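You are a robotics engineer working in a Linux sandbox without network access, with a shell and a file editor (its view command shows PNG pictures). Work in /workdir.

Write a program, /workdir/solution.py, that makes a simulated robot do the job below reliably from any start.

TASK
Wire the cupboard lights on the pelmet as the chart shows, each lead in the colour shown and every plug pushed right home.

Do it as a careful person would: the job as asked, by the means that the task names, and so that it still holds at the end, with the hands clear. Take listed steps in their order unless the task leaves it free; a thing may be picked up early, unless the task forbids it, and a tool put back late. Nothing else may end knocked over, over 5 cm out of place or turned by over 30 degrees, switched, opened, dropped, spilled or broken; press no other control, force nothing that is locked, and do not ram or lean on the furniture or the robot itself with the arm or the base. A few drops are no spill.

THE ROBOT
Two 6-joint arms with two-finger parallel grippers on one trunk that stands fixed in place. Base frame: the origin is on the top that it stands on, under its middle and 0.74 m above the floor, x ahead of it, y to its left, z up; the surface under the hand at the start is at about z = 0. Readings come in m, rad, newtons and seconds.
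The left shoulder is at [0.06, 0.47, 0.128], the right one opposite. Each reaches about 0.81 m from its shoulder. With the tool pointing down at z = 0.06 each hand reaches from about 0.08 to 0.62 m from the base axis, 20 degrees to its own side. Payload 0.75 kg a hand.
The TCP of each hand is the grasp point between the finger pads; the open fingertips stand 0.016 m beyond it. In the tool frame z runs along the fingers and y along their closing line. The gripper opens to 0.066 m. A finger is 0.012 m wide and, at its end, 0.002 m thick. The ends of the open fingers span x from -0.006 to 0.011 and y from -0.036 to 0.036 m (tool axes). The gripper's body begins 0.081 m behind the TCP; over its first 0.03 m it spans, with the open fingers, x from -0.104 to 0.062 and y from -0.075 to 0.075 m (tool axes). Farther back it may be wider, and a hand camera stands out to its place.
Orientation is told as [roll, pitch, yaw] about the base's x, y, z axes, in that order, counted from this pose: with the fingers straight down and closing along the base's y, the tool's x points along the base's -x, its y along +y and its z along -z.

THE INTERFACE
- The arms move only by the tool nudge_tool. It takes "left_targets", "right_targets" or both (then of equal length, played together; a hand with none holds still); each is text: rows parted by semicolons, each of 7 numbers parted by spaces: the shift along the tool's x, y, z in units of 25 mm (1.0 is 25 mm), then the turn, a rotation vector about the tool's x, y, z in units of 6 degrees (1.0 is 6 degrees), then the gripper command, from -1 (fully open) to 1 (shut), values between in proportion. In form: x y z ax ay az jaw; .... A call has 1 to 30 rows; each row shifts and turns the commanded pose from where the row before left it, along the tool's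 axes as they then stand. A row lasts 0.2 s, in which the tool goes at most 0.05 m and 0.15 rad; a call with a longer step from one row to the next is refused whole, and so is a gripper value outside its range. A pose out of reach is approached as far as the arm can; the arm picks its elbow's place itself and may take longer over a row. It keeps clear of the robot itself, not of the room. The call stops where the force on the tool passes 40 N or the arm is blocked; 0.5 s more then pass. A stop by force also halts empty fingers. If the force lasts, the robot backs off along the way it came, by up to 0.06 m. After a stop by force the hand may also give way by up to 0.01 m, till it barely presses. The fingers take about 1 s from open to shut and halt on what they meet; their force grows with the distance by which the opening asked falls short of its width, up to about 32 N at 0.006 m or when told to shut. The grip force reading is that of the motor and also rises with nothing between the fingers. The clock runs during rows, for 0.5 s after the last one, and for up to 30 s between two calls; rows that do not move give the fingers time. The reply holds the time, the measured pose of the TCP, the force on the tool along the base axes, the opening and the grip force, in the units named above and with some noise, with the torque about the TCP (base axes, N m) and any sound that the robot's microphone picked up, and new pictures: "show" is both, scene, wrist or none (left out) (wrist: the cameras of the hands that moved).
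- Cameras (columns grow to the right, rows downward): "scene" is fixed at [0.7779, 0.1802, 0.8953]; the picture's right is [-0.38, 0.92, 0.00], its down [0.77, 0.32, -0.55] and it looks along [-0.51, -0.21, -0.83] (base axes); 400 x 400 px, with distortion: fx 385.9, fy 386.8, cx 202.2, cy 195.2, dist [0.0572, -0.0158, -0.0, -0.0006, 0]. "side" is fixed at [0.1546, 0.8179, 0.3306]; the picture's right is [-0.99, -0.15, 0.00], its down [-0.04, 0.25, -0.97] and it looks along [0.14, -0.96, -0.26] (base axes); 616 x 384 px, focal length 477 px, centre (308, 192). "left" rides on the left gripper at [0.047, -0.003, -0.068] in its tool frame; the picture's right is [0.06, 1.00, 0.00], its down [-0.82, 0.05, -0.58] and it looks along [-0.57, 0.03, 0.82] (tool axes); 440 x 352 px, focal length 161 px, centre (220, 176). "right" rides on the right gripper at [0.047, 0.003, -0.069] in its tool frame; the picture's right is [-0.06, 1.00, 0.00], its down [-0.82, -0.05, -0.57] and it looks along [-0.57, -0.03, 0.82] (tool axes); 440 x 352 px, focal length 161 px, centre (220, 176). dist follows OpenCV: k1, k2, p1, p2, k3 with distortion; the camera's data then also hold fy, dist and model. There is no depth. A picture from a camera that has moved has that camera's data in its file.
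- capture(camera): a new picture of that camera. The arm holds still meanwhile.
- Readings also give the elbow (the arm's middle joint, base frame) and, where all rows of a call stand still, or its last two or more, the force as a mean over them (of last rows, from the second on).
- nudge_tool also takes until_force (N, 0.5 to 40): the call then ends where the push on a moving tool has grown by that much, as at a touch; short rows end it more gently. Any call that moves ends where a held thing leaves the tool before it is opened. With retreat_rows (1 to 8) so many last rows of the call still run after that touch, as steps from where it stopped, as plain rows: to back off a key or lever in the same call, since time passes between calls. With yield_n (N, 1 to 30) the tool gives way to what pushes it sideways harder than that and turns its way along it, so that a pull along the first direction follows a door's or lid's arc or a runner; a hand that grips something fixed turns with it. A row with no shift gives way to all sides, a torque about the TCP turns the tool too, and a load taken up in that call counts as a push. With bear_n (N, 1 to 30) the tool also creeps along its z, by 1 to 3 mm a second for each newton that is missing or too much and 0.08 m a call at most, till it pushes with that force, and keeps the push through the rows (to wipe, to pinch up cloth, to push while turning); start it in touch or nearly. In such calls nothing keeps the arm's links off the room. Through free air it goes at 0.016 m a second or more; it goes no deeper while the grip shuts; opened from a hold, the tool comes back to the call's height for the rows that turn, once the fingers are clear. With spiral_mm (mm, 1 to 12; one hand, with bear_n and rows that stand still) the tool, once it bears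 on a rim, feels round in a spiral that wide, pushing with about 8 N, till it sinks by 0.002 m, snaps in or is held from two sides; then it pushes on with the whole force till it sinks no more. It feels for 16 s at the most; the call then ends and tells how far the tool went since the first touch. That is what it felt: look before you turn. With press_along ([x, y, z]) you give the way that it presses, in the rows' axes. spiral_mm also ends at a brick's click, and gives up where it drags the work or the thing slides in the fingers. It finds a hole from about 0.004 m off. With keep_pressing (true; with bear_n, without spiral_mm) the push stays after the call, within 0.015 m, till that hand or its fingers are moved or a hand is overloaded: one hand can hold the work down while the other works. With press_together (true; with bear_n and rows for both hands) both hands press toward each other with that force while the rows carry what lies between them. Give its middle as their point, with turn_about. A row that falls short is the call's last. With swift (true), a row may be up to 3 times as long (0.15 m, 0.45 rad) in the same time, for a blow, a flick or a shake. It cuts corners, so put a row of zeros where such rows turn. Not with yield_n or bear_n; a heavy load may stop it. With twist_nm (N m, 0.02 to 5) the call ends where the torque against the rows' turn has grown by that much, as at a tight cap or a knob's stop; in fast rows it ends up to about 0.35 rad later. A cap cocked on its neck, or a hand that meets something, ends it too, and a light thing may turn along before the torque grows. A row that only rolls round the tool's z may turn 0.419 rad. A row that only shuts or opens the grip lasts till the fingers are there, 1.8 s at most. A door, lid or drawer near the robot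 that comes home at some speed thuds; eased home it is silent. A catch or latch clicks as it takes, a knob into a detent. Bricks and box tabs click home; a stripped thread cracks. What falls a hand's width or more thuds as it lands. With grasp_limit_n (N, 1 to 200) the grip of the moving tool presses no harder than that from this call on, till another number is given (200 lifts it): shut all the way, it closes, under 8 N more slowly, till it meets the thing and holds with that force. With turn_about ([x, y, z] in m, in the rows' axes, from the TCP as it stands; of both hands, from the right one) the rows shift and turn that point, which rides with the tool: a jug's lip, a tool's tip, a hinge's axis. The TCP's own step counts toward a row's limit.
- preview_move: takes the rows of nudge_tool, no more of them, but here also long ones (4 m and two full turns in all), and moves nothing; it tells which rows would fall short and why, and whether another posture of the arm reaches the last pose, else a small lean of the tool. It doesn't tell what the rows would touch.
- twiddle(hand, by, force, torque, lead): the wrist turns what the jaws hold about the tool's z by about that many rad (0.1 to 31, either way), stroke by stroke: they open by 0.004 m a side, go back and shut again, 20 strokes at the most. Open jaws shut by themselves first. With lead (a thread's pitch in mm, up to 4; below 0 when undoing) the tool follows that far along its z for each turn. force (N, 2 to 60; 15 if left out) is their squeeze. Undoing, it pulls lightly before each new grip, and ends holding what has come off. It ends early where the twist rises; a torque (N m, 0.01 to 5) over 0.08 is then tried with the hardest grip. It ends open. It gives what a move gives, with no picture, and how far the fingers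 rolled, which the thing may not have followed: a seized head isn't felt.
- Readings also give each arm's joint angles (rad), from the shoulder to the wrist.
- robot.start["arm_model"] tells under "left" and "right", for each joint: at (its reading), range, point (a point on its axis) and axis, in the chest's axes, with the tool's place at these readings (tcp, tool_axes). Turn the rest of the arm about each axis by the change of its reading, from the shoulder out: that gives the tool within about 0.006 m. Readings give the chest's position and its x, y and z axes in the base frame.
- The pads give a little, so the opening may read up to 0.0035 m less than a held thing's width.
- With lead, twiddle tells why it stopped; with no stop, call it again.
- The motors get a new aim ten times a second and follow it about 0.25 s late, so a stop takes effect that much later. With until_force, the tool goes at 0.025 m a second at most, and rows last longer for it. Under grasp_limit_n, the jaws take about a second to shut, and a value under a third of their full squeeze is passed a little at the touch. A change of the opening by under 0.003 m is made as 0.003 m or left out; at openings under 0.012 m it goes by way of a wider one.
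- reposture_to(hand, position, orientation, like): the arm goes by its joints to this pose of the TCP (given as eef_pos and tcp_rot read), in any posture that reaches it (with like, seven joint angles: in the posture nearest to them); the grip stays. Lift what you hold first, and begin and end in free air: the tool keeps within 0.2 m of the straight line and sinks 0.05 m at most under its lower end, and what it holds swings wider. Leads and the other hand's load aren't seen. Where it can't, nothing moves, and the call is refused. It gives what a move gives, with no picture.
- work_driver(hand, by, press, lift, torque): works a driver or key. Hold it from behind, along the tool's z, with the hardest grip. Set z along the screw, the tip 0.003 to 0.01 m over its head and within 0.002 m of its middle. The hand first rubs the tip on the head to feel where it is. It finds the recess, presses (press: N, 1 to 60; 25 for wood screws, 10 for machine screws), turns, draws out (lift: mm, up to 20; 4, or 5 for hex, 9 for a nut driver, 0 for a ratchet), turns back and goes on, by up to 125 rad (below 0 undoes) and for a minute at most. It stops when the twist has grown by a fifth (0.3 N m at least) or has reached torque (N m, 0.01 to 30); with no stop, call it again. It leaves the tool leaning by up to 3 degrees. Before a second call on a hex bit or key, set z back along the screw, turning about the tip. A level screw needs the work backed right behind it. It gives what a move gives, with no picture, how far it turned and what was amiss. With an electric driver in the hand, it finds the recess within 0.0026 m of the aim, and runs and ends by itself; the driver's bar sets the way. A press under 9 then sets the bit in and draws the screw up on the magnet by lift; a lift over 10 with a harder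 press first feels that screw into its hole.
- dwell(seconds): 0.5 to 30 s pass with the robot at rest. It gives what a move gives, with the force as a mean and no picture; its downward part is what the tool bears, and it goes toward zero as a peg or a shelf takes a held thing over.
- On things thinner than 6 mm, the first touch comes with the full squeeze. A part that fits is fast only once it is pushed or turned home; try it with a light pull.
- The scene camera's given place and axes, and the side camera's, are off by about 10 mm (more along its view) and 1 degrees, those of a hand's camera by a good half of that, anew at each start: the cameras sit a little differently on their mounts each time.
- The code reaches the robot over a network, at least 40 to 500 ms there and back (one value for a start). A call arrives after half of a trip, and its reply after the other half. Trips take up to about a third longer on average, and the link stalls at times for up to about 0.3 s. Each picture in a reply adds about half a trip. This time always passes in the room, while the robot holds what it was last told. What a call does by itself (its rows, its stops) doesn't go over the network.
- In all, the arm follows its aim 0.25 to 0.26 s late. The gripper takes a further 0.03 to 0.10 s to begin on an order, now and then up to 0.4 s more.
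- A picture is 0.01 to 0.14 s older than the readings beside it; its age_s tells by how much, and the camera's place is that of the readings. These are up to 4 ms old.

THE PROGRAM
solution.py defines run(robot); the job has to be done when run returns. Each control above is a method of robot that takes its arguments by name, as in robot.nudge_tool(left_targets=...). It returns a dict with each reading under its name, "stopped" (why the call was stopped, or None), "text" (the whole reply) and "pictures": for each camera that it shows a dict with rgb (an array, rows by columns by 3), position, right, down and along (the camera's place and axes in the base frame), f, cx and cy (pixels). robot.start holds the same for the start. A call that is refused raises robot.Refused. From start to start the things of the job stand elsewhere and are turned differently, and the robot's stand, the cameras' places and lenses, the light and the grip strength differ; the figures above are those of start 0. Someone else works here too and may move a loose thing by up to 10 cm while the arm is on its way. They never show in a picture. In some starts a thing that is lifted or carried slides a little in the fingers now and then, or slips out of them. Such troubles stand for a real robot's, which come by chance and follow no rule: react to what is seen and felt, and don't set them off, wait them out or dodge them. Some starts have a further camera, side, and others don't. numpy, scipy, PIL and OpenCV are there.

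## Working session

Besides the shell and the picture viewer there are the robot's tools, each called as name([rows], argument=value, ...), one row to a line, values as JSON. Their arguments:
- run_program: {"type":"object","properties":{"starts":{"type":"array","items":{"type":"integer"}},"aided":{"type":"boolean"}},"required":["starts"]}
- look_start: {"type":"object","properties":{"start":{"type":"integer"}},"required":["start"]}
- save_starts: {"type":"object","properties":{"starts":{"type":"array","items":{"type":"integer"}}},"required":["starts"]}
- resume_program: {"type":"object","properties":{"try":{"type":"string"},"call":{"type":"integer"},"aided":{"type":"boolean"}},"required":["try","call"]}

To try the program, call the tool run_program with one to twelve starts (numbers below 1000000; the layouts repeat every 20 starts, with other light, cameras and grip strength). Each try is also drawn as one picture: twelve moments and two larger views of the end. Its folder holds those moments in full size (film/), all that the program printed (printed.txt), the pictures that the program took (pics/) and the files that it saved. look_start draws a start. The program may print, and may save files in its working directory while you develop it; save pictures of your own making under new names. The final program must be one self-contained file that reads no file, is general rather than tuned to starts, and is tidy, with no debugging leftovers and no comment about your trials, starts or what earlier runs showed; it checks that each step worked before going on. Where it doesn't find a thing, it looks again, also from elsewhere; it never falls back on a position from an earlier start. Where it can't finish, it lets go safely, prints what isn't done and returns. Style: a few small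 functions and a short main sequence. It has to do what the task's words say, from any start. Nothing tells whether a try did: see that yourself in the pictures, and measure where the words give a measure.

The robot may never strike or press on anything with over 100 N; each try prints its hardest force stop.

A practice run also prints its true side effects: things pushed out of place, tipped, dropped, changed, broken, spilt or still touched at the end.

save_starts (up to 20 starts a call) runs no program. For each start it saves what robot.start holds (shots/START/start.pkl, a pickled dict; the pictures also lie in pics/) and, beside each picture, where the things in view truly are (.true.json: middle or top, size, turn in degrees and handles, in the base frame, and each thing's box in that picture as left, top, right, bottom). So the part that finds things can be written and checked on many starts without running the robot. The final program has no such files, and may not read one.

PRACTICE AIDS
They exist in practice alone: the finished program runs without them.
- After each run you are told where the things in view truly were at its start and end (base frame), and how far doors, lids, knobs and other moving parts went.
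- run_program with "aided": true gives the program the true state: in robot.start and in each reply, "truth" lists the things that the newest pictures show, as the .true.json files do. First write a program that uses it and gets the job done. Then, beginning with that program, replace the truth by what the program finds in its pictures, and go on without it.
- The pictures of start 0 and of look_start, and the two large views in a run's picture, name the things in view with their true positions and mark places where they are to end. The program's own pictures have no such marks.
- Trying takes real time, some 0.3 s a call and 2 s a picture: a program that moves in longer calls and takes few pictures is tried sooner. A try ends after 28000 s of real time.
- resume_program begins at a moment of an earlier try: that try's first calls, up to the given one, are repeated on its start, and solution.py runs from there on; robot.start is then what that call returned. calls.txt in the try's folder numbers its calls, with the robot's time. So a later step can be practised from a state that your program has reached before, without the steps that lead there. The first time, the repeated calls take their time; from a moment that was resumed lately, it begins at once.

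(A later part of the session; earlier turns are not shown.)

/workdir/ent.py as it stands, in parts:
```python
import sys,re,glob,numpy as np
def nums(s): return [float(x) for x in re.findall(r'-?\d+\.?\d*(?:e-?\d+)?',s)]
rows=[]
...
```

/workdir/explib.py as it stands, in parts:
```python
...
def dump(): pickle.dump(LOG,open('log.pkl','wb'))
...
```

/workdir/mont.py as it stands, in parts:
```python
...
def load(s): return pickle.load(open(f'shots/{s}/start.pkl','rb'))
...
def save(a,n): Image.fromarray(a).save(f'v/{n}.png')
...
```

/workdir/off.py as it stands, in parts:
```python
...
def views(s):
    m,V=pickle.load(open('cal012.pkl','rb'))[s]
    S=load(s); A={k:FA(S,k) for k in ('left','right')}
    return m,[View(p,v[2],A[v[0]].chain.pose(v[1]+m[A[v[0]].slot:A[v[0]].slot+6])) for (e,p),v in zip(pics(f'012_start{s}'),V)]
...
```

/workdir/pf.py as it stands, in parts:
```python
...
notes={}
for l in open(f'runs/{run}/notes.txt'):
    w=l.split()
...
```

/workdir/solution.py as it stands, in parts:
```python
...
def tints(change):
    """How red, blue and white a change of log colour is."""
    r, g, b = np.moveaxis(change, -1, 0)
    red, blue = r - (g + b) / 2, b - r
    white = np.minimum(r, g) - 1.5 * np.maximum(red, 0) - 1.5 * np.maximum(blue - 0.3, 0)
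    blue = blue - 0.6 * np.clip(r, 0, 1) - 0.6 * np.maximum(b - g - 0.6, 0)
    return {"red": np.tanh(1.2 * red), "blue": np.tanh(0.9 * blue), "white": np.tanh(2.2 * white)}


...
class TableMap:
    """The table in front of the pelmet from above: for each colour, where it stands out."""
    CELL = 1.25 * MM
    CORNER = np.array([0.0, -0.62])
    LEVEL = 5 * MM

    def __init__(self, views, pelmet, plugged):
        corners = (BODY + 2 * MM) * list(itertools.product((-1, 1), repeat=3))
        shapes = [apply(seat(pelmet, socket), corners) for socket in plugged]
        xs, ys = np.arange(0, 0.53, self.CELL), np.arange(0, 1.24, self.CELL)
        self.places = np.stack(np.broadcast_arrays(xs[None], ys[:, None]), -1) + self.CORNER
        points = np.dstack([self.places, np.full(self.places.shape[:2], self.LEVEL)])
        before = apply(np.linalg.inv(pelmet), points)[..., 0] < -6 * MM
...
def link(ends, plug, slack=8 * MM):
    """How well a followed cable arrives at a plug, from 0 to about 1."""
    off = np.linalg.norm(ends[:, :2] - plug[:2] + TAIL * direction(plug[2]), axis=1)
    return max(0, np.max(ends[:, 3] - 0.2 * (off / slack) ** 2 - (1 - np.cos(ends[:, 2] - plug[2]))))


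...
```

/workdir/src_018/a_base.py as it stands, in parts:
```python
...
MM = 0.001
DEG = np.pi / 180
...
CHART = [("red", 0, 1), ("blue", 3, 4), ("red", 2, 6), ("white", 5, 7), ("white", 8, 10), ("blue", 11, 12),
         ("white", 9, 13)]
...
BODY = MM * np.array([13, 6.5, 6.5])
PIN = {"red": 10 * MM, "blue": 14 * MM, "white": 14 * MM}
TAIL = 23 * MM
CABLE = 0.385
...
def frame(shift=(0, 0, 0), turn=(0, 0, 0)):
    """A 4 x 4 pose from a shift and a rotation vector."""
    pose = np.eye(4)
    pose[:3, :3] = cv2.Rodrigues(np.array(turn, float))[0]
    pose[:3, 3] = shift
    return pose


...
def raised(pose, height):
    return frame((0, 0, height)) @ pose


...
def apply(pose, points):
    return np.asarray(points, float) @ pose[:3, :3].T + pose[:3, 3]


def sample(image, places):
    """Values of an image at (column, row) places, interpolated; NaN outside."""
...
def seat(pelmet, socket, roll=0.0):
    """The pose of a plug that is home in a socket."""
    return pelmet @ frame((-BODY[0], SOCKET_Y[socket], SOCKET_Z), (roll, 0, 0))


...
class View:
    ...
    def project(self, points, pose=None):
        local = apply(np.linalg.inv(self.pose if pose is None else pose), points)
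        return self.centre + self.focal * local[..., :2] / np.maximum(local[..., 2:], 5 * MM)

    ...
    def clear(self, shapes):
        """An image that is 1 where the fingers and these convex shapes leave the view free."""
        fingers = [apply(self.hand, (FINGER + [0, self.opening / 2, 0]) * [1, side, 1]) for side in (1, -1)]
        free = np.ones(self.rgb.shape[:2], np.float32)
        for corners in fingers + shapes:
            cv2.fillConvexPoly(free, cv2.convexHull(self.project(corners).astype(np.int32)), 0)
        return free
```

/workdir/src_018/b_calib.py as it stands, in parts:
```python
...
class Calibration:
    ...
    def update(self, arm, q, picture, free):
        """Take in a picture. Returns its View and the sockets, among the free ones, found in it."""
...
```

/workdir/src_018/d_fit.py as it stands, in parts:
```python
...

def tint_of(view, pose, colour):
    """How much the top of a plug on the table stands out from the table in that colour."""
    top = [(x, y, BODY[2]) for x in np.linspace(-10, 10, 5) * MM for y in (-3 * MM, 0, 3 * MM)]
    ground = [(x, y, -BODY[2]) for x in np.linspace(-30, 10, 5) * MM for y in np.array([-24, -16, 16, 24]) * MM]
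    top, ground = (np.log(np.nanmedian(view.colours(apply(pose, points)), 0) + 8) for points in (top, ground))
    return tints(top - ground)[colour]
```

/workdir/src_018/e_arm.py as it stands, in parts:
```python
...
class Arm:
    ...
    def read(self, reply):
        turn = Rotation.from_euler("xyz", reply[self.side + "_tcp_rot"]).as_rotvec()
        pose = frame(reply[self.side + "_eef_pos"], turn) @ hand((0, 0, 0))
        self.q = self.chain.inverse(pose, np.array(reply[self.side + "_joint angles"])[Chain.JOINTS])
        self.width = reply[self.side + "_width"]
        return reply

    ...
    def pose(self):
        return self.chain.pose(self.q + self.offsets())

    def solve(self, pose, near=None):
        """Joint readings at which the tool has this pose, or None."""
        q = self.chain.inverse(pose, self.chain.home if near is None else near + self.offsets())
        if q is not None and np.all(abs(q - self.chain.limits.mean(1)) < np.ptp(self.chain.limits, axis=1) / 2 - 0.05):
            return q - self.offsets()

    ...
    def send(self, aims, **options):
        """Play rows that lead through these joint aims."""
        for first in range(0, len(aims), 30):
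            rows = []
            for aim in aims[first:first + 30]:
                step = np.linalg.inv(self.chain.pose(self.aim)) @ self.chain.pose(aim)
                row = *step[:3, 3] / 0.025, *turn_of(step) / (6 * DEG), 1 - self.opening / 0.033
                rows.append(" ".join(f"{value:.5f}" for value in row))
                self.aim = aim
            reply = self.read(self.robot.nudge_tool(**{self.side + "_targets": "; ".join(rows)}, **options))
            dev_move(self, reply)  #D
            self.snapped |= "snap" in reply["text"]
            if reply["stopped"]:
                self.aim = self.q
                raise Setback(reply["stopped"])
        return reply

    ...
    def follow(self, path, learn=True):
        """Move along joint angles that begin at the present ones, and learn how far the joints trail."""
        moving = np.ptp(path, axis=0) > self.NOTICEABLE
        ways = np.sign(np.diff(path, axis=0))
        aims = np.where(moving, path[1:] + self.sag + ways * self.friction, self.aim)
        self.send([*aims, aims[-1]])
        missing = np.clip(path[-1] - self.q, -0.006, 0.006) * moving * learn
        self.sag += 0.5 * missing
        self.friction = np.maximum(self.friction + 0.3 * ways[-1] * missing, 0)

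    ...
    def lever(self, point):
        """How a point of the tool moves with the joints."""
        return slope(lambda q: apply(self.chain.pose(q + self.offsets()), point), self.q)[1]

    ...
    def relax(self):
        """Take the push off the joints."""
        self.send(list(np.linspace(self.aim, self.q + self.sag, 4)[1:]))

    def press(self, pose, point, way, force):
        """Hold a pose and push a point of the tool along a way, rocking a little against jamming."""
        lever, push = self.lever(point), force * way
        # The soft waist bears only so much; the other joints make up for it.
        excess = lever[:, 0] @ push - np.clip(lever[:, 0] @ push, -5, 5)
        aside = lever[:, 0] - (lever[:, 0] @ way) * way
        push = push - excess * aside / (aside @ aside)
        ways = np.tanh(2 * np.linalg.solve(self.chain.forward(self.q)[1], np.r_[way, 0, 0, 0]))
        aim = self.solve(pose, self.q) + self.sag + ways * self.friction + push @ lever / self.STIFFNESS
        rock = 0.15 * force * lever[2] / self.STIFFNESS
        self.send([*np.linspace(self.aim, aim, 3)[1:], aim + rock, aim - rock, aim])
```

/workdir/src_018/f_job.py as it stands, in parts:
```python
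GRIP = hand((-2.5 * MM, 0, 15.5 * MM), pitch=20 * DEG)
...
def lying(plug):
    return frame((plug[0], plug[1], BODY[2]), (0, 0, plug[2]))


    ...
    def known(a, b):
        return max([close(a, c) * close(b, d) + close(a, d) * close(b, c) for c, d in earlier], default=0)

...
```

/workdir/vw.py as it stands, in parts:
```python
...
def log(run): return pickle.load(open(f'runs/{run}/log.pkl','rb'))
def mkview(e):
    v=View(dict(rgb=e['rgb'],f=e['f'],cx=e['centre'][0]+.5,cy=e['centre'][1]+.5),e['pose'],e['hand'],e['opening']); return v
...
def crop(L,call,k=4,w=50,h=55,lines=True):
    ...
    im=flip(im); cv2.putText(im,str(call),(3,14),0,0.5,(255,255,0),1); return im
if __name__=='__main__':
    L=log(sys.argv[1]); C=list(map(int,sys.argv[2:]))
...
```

```bash
cd /workdir && cat > src/c_map.py <<'E'


def tints(change):
    """How red, blue and white a change of log colour is."""
    r, g, b = np.moveaxis(change, -1, 0)
    red, blue = r - (g + b) / 2, b - r
    white = np.minimum(r, g) - 1.5 * np.maximum(red, 0) - 1.5 * np.maximum(blue - 0.3, 0)
    blue = blue - 0.6 * np.clip(r, 0, 1) - 0.6 * np.maximum(b - g - 0.6, 0)
    return {"red": np.tanh(1.2 * red), "blue": np.tanh(0.9 * blue), "white": np.tanh(2.2 * white)}


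def direction(angle):
    return np.stack([np.cos(angle), np.sin(angle)], -1)


class TableMap:
    """The table in front of the pelmet from above: for each colour, where it stands out.

    A spot on it is a row that begins with x, y and a heading.
    """
    CELL = 1.25 * MM
    CORNER = np.array([0.0, -0.62])
    LEVEL = 5 * MM

    def __init__(self, views, pelmet, plugged):
        corners = (BODY + 2 * MM) * list(itertools.product((-1, 1), repeat=3))
        shapes = [apply(seat(pelmet, socket), corners) for socket in plugged]
        xs, ys = np.arange(0, 0.53, self.CELL), np.arange(0, 1.24, self.CELL)
        self.places = np.stack(np.broadcast_arrays(xs[None], ys[:, None]), -1) + self.CORNER
        points = np.dstack([self.places, np.full(self.places.shape[:2], self.LEVEL)])
        before = apply(np.linalg.inv(pelmet), points)[..., 0] < -6 * MM
        total, weights = 0, 1e-9
        self.rgb = 0  #D
        for view in views:
            pixels = view.project(points)
            seen = (sample(view.clear(shapes), pixels) > 0.99) & before
            light = np.log(np.nan_to_num(sample(view.rgb, pixels)) + 8)
            light = light[tuple(ndimage.distance_transform_edt(~seen, return_distances=False, return_indices=True))]
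            coarse = cv2.medianBlur(cv2.convertScaleAbs(light[::2, ::2], alpha=45), 23)
            ground = cv2.GaussianBlur(cv2.resize(coarse, light.shape[1::-1]) / 45, (0, 0), 4)
            weight = np.minimum(ndimage.distance_transform_edt(seen) / 12, 1) ** 2
            weight *= (0.25 / np.linalg.norm(points - view.pose[:3, 3], axis=-1)) ** 10
            weight *= view.worth / np.exp(4 * (ground.mean(-1) - np.median(np.log(view.rgb + 8))))
            total, weights = total + weight[..., None] * (light - ground), weights + weight
            self.rgb = self.rgb + weight[..., None] * np.exp(light)  #D
        self.rgb = self.rgb / weights[..., None]  #D
        self.seen = np.float32(weights > 1e-5)
        self.tint = {name: cv2.GaussianBlur(np.float32(tint) * self.seen, (0, 0), 0.8).clip(0)
                     for name, tint in tints(total / weights[..., None]).items()}
        self.clutter = np.max([*self.tint.values()], 0)

    def probe(self, image, spots, alongs=(0,), acrosses=(0,)):
        """Values (spot, across, along) of an image on a grid, given in mm, that lies at each spot."""
        spots = np.atleast_2d(spots)[:, None, None]
        offsets = np.c_[alongs] * direction(spots[..., 2]) + np.c_[acrosses][:, None] * direction(spots[..., 2] + np.pi / 2)
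        return np.nan_to_num(sample(image, (spots[..., :2] + MM * offsets - self.CORNER) / self.CELL))

    def plugs(self, colour):
        """The likely plugs of a colour, as spots with a score, the best first."""
        tint = self.tint[colour]
        centres = self.places[cv2.GaussianBlur(tint, (0, 0), 3) > 0.15]
        best = np.c_[centres, np.zeros((len(centres), 2))]
        for angle in np.arange(-180, 180, 6) * DEG:
            spots = np.c_[centres, np.full(len(centres), angle)]
            own, body = (self.probe(image, spots, [-9, -3, 3, 9], [-4.2, 4.2]) for image in (tint, self.clutter))
            least = (0.75 * body + 0.25 * own).min((1, 2))
            tail = self.probe(tint, spots, [-19, -24, -30, -36]).mean((1, 2))
            ahead = self.probe(tint, spots, [33, 39]).min((1, 2))
            score = 0.5 * least + 0.4 * own.mean((1, 2)) + 0.4 * np.minimum(tail, least) - 0.25 * ahead
            for grid in (([-8, 0, 8], [-13, 13]), ([20, 25], [-5, 5]), ([-22, -28], [-7.5, 7.5])):
                beside = self.probe(tint, spots, *grid).mean(2)
                score -= 0.3 * beside.min(1) + 0.15 * beside.mean(1)
            score /= 0.5 + 0.5 * own.max((1, 2))
            best = np.where(np.c_[score > best[:, 3]], np.c_[spots, score], best)
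        found = []
        for plug in sorted(best[best[:, 3] > 0.3], key=lambda plug: -plug[3]):
            if all(np.linalg.norm(plug[:2] - other[:2]) > 17 * MM for other in found):
                found.append(plug)
        return found[:10]

    def crowding(self, plug):
        """How clearly something else lies across a plug or where the fingers come down beside it."""
        sides = self.probe(self.clutter, plug, np.arange(-14, 22, 2), [-17, -14, -11.5, 11.5, 14, 17])
        return np.sort(sides, None)[-3]

    def room(self, near):
        """A spot close to a place, and no farther forward, where a plug can lie with room for the fingers."""
        clutter = cv2.blur(np.maximum(self.clutter, 1 - self.seen).clip(0.15), (50, 34))
        cost = clutter + 10 * np.sum((self.places - near) ** 2, -1) + (self.places[..., 0] > near[0])
        return np.r_[self.places.reshape(-1, 2)[cost.argmin()], 0]

    def follow(self, colour, plug):
        """Follow the cable from a plug. Returns its likeliest trail and where it may end, as spots with a merit."""
        step, turns = 4 * MM, np.arange(-16, 17, 4) * DEG
        trails = np.array([[[*(plug[:2] - TAIL * direction(plug[2])), plug[2] + turn, 0]] for turn in turns])
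        ends = []
        for count in range(1, round(CABLE / step) + 10):
            parents, bend = np.repeat(np.arange(len(trails)), len(turns)), np.tile(turns, len(trails))
            beam = trails[parents, -1]
            beam[:, 2] += bend
            beam[:, :2] -= step * direction(beam[:, 2])
            right, middle, left = self.probe(self.tint[colour], beam, [0], [-6, 0, 6])[..., 0].T
            unseen = 1 - self.probe(self.seen, beam).ravel()
            beam[:, 3] += np.tanh(5 * (middle - np.minimum(left, right))) + 0.3 * unseen - 6 * bend ** 2
            order = np.argsort(-beam[:, 3])
            cells = np.round(beam[order, :3] / [2.5 * MM, 2.5 * MM, 10 * DEG]) @ [1e6, 1e3, 1]
            kept = order[np.sort(np.unique(cells, return_index=True)[1])[:700]]
            trails = np.concatenate([trails[parents[kept]], beam[kept, None]], 1)
            if count * step > CABLE - 0.04:
                ends.append(np.c_[beam[kept, :3], beam[kept, 3] / count - 0.3 * ((count * step - CABLE) / 0.04) ** 2])
        return trails[0], np.vstack(ends)


def link(ends, plug, slack):
    """How well a followed cable arrives at a plug, from 0 to about 1."""
    off = np.linalg.norm(ends[:, :2] - plug[:2] + TAIL * direction(plug[2]), axis=1)
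    return max(0, np.max(ends[:, 3] - 0.2 * (off / slack) ** 2 - (1 + np.cos(ends[:, 2] - plug[2]))))
E
sed -i 's/np.c_\[alongs\] \* direction(spots\[..., 2\]) + np.c_\[acrosses\]\[:, None\] \* direction(spots\[..., 2\] + np.pi \/ 2)/np.reshape(alongs, (-1, 1)) * direction(spots[..., 2])\n        offsets = offsets + np.reshape(acrosses, (-1, 1, 1)) * direction(spots[..., 2] + np.pi \/ 2)/' src/c_map.py
cat > hov.py <<'E'
from vw import *
import re,time
def nums(s): return [float(x) for x in re.findall(r'-?\d+\.?\d*(?:e-?\d+)?',s)]
def steps(run):
    out=[]; free=set(range(14))
    for l in open(f'runs/{run}/notes.txt'):
        w=l.split()
        if len(w)<2: continue
        if w[0]=='STEP': n=nums(l); cur=dict(colour=w[1],plug=np.array(n[:4]),socket=int(n[4]),free=set(free),side=w[-2],set=''); out.append(cur)
        elif w[1]=='fit' and w[2]=='table': cur['call']=int(w[0]); cur['T']=float(w[3])
        elif w[1]=='relaxed': free.discard(cur['socket'])
        elif w[1]=='SETBACK': cur['set']=' '.join(w[2:])[:25]
    return out
def pel(m): return frame((m[0],m[1],0),(0,0,m[2]))
if __name__=='__main__':
  R=[]
  for run in sys.argv[1:]:
    L=log(run)
    for s in steps(run):
        if 'call' not in s: continue
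        e=[e for e in L if e['kind']=='view' and e['call']==s['call']][0]
        T=TableMap([mkview(e)],pel(e['mean']),set(range(14))-s['free'])
        P=[p for p in T.plugs(s['colour']) if np.linalg.norm(p[:2]-s['plug'][:2])<0.02]
        p=P[0] if P else np.r_[s['plug'][:3],0]
        im=crop(L,s['call'],2,40,55,False).copy(); c=T.crowding(p)
        cv2.putText(im,'%s s%.2f c%.2f'%(run[9:],p[3],c),(3,212),0,0.42,(255,255,0),1)
        d=(p[:2]-s['plug'][:2])@direction(np.array([p[2],p[2]+np.pi/2])).T
        R.append((c,p[3],im,d,p[2]-s['plug'][2],s['T']))
  pickle.dump(R,open('hov.pkl','wb'))
E
time python hov.py 018_start{0,1,2,3,5,7,13,18}; python - <<'E'
from vw import *
R=pickle.load(open('hov.pkl','rb'))
print(len(R),'crowd',np.sort([r[0] for r in R])[::-1][:45]); print('score',np.sort([r[1] for r in R])[:30]); print(np.mean([r[3] for r in R],0)*1e3,np.std([r[3] for r in R],0)*1e3,np.std([r[4] for r in R])/DEG)
save(grid([r[2] for r in sorted(R,key=lambda r:-r[0])[:21]]+[r[2] for r in sorted(R,key=lambda r:r[1])[:7]],7),'a')
E
```

```text
116 crowd [0.77 0.76 0.76 0.74 0.73 0.65 0.64 0.6  0.6  0.59 0.59 0.56 0.55 0.54 0.53 0.53 0.52 0.52 0.5  0.49 0.45 0.44 0.28 0.26 0.24 0.23 0.23 0.22 0.22 0.21 0.2  0.2  0.19 0.18 0.16 0.16 0.16 0.16 0.16 0.15 0.14 0.13 0.13
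 0.13 0.13]
score [0.   0.   0.35 0.36 0.37 0.47 0.47 0.51 0.54 0.55 0.56 0.6  0.62 0.64 0.66 0.66 0.66 0.67 0.67 0.68 0.69 0.71 0.74 0.74 0.76 0.77 0.77 0.79 0.8  0.81]
[1.95 0.31] [2.9  1.71] 15.20471054088479
real	0m45.390s
user	0m44.232s
sys	0m0.884s
```

View /workdir/v/a.png

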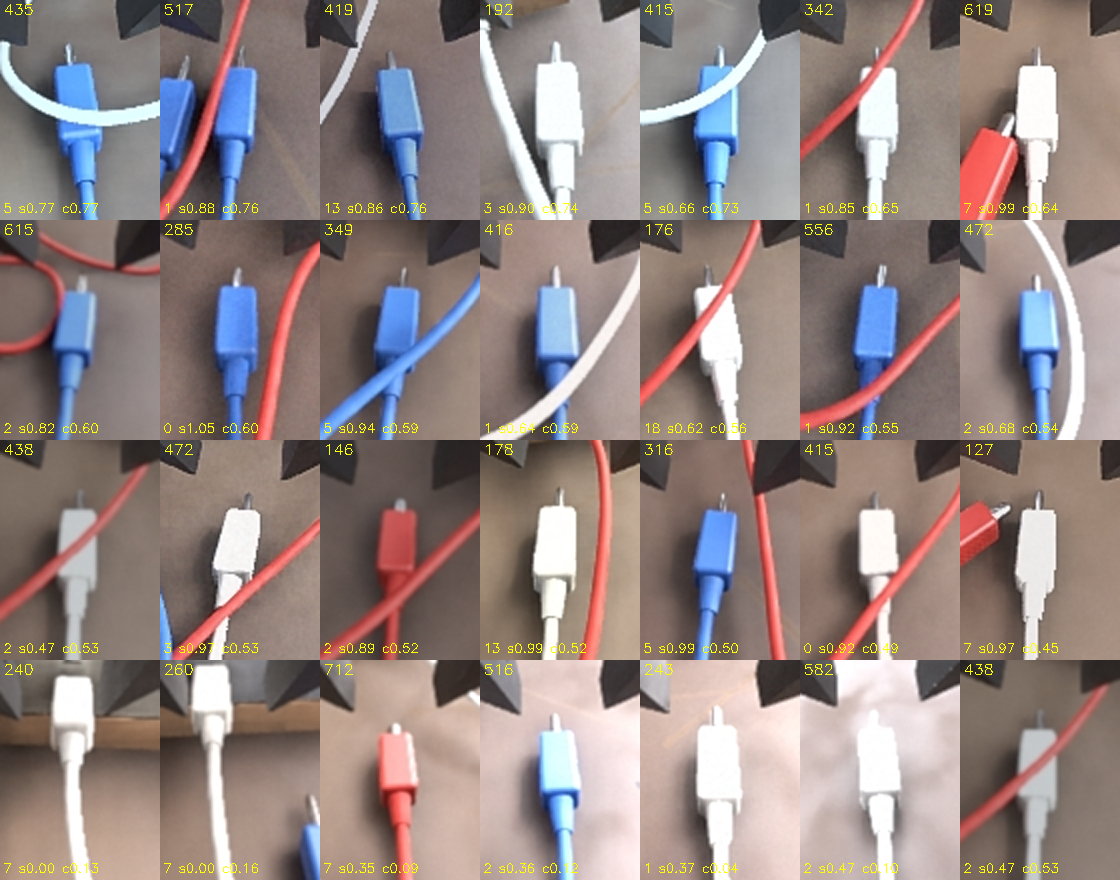

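```bash
cd /workdir && python - <<'E'
import re
p='src/c_map.py'; t=open(p).read()
t=t.replace('''    def plugs(self, colour):
''','''    def plugs(self, colour, headings=np.arange(-180, 180, 6) * DEG):
''').replace("for angle in np.arange(-180, 180, 6) * DEG:","for angle in headings:").replace("best[:, 3] > 0.3]","best[:, 3] > 0.25]")
open(p,'w').write(t)
p='src/d_fit.py'; t=open(p).read(); t=t[:t.index('\n\ndef tint_of')]; open(p,'w').write(t)
p='src/e_arm.py'; t=open(p).read()
t=t.replace('''                self.aim = self.q
                raise''','''                self.aim = self.q + self.sag
                raise''')
t=t.replace("self.friction + 0.3 * ways[-1] * missing","self.friction + 0.1 * ways[-1] * missing")
t=t.replace("np.clip(lever[:, 0] @ push, -5, 5)","np.clip(lever[:, 0] @ push, -6.8, 6.8)")
t=t.replace("np.linspace(self.aim, aim, 3)[1:], aim + rock","np.linspace(self.aim, aim, 4)[1:], aim + rock")
t=t.replace("list(np.linspace(self.aim, self.q + self.sag, 4)[1:])","list(np.linspace(self.aim, self.q + self.sag, 5)[1:])")
open(p,'w').write(t)
E
cat > src/f_plan.py <<'E'


def close(a, b, radius):
    return 1 / (1 + np.sum((a[:2] - b[:2]) ** 2) / radius ** 2)


def side_by_side(a, b):
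    """How much two plugs lie as those of a lead that was laid out in a U."""
    along, across = (a[:2] - b[:2]) @ direction(np.array([a[2], a[2] + np.pi / 2])).T
    return np.exp(-(along / 0.02) ** 2 - ((abs(across) - 0.06) / 0.025) ** 2 + 10 * (np.cos(a[2] - b[2]) - 1))


def identify(table, colour, seats, free, known):
    """Which plug of a colour on the table goes into which free socket, as {socket: spot}.

    The two plugs of a lead are told by the cable between them and by where they were known to be.
    """
    entries = [sockets for shade, *sockets in CHART if shade == colour and free & set(sockets)]
    if not entries:
        return {}
    plugs = table.plugs(colour)
    plugs += [np.r_[known[socket][:3], 0.2] for socket in free & set(known) & set(np.ravel(entries))
              if all(close(known[socket], plug, 0.02) < 0.5 for plug in plugs)]
    trails, ends = zip(*[table.follow(colour, plug) for plug in plugs]) if plugs else ((), ())

    def worth(choice, entry):
        total = 0
        for socket, k in choice.items():
            total += min(plugs[k][3], trails[k][20, 3] / 20) - 0.3 - 3 * (plugs[k][1] - seats[socket][1]) ** 2
            total += 0.5 * close(plugs[k], known[socket], 0.025) if socket in known else 0
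        if len(choice) == 1:
            return total + link(ends[k], seats[sum(entry) - socket], 25 * MM)
        i, k = choice.values()
        links = link(ends[i], plugs[k], 8 * MM) + link(ends[k], plugs[i], 8 * MM)
        return total + links + 0.5 * side_by_side(plugs[i], plugs[k])

    beam = [(0, {})]
    for entry in entries:
        loose = [socket for socket in entry if socket in free]
        choices = [dict(zip(loose, picks)) for picks in itertools.permutations(range(len(plugs)), len(loose))]
        options = [(worth(choice, entry), choice) for choice in choices]
        beam += [(total + gain, {**chosen, **choice}) for total, chosen in beam for gain, choice in options
                 if gain > 0.2 and not set(choice.values()) & set(chosen.values())]
        beam = sorted(beam, key=lambda state: -state[0])[:300]
    dev_note(colour, " ".join("%.0f,%.0f:%.2f/%.2f" % (p[0] / MM, p[1] / MM, p[3], t[20, 3] / 20) for p, t in zip(plugs, trails)), [(round(float(w), 2), c) for w, c in beam[:2]])  #D
    return {socket: plugs[k] for socket, k in beam[0][1].items()}


def drape(a, b):
    """Points on the course that a lead is likely to take between its plugs at two spots."""
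    t = np.linspace(0, 1, 40)[:, None]
    back_a, back_b = -direction(a[2]), -direction(b[2])
    courses = [(1 - t) ** 2 * (1 + 2 * t) * (a[:2] - BODY[0] * back_a) + t ** 2 * (3 - 2 * t) * (b[:2] - BODY[0] * back_b)
               + 3 * t * (1 - t) * bulge * ((1 - t) * back_a + t * back_b) for bulge in np.arange(0.05, 0.35, 0.01)]
    return min(courses, key=lambda course: abs(np.linalg.norm(np.diff(course, axis=0), axis=1).sum() - CABLE - 0.07))


def nuisance(socket, seats, free, known):
    """By how much more its cable would lie on loose plugs once a plug is in its socket."""
    partner = next(sum(pair) - socket for _, *pair in CHART if socket in pair)
    total = 0
    for sign, end in ((1, seats[socket]), (-1, known[socket])):
        course = drape(end, known[partner])
        for other in (free & set(known)) - {socket}:
            gaps = np.linalg.norm(course[:20 if other == partner else None] - known[other][:2], axis=1)
            total += sign * np.exp(-(gaps.min() / 0.026) ** 2)
    return total


def elbow(arm, pose):
    """How far the elbow is bent at a pose; 0 if the arm can't come down on it."""
    joints = [arm.solve(raised(pose, height)) for height in (0, 0.10 - pose[2, 3])]
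    return 0 if any(q is None for q in joints) else min(q[2] for q in joints)


def reach(arms, pelmet, plug, socket):
    """The arm that best takes the plug to the socket, and how far it rolls the plug there (None if it can't)."""
    options = []
    for arm in arms:
        taking = elbow(arm, lying(plug) @ GRIP)
        if taking > 0.3:
            options.append((0.1 * taking, arm, None))
            for roll in np.arange(0, 36, 5) * DEG * -arm.outward:
                bent = min(taking + 0.4, elbow(arm, seat(pelmet, socket, roll) @ GRIP))
                if bent > 0.5:
                    options.append((1 + min(bent, 0.85) + 0.05 * bent - 0.6 * abs(roll), arm, roll))
    return max(options, default=(0, None, None), key=lambda option: option[0])[1:]
E
cat > plan_t.py <<'E'
from hov import *
NOTES=[]
def dev_note(*a): NOTES.append(a)
exec(open('src/f_plan.py').read())
def seats_of(m): return np.array([np.r_[seat(pel(m),s)[:2,3],m[2],1] for s in range(14)])
def table_at(L,call,free):
    V={}
    for side in ('left','right'):
        E=[e for e in L if e['kind']=='view' and e['side']==side and e['call']<=call and e['hand'][2,3]>0.18][-4:]
        V[side]=E
    last=max(e['call'] for E in V.values() for e in E); views=[]
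    for E in V.values():
        for e in E:
            v=mkview(e); v.worth=1 if (E[-1]['call']==last or call<45) else 0.01; views.append(v)
    m=[e for e in L if e['kind']=='view' and e['call']==last][0]['mean']
    return TableMap(views,pel(m),set(range(14))-free),m
def px(p): return (int((0.62-p[1])/1.25e-3),int((0.53-p[0])/1.25e-3))
def pic(T,known,free,seats,order=None):
    im=np.ascontiguousarray(T.rgb.clip(0,255).astype(np.uint8).transpose(1,0,2)[::-1,::-1])
    for s,p in known.items():
        if s in free: cv2.putText(im,str(s)+('' if order is None else '/%d'%order.index(s)),(px(p)[0]-8,px(p)[1]-20),0,0.45,(255,255,0),1)
    return im
if __name__=='__main__':
  ims=[]
  for run in sys.argv[1:]:
    L=log(run); free=set(range(14)); T,m=table_at(L,42,free); seats=seats_of(m); known={}
    for c in PIN: known.update(identify(T,c,seats,free,known))
    k0=dict(known); order=[]; costs=[]
    while free&set(known):
        par=lambda s:next(sum(p)-s for _,*p in CHART if s in p)
        C={s:nuisance(s,seats,free,known)-known[s][0]-0.1*(par(s) not in free) for s in free&set(known)}
        s=min(C,key=C.get); costs.append(nuisance(s,seats,free,known)); order.append(s); free.remove(s); known[s]=seats[s]
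    print(run,order,np.array(costs))
    ims.append(pic(T,k0,set(range(14)),seats,order)[40:300,90:-90])
  save(grid(ims,1),'a')
E
time python plan_t.py 018_start{1,2,5,18}
```

```text
018_start1 [10, 5, 6, 7, 8, 2, 4, 3, 1, 0, 9, 11, 12, 13] [-0.04  0.   -0.29 -0.   -0.01  0.07 -0.02 -0.   -0.01 -0.    0.03  0.39  0.    0.  ]
018_start2 [10, 8, 2, 1, 0, 7, 5, 6, 12, 11, 9, 13, 4, 3] [-0.17 -0.11 -0.08 -0.01  0.   -0.    0.02 -0.28 -0.    0.   -0.01  0.   -0.01  0.  ]
018_start5 [5, 7, 6, 8, 12, 11, 10, 9, 13, 4, 2, 3, 1, 0] [ 0.05  0.13 -0.01  0.1  -0.01  0.    0.   -0.01  0.    0.16  0.   -0.02 -0.01  0.  ]
018_start18 [2, 12, 11, 10, 8, 7, 5, 6, 9, 13, 4, 3, 1, 0] [-0.03  0.   -0.   -0.01  0.   -0.01  0.   -0.02 -0.01  0.   -0.01 -0.   -0.01  0.  ]
real	0m54.559s
user	0m54.237s
sys	0m0.442s
```

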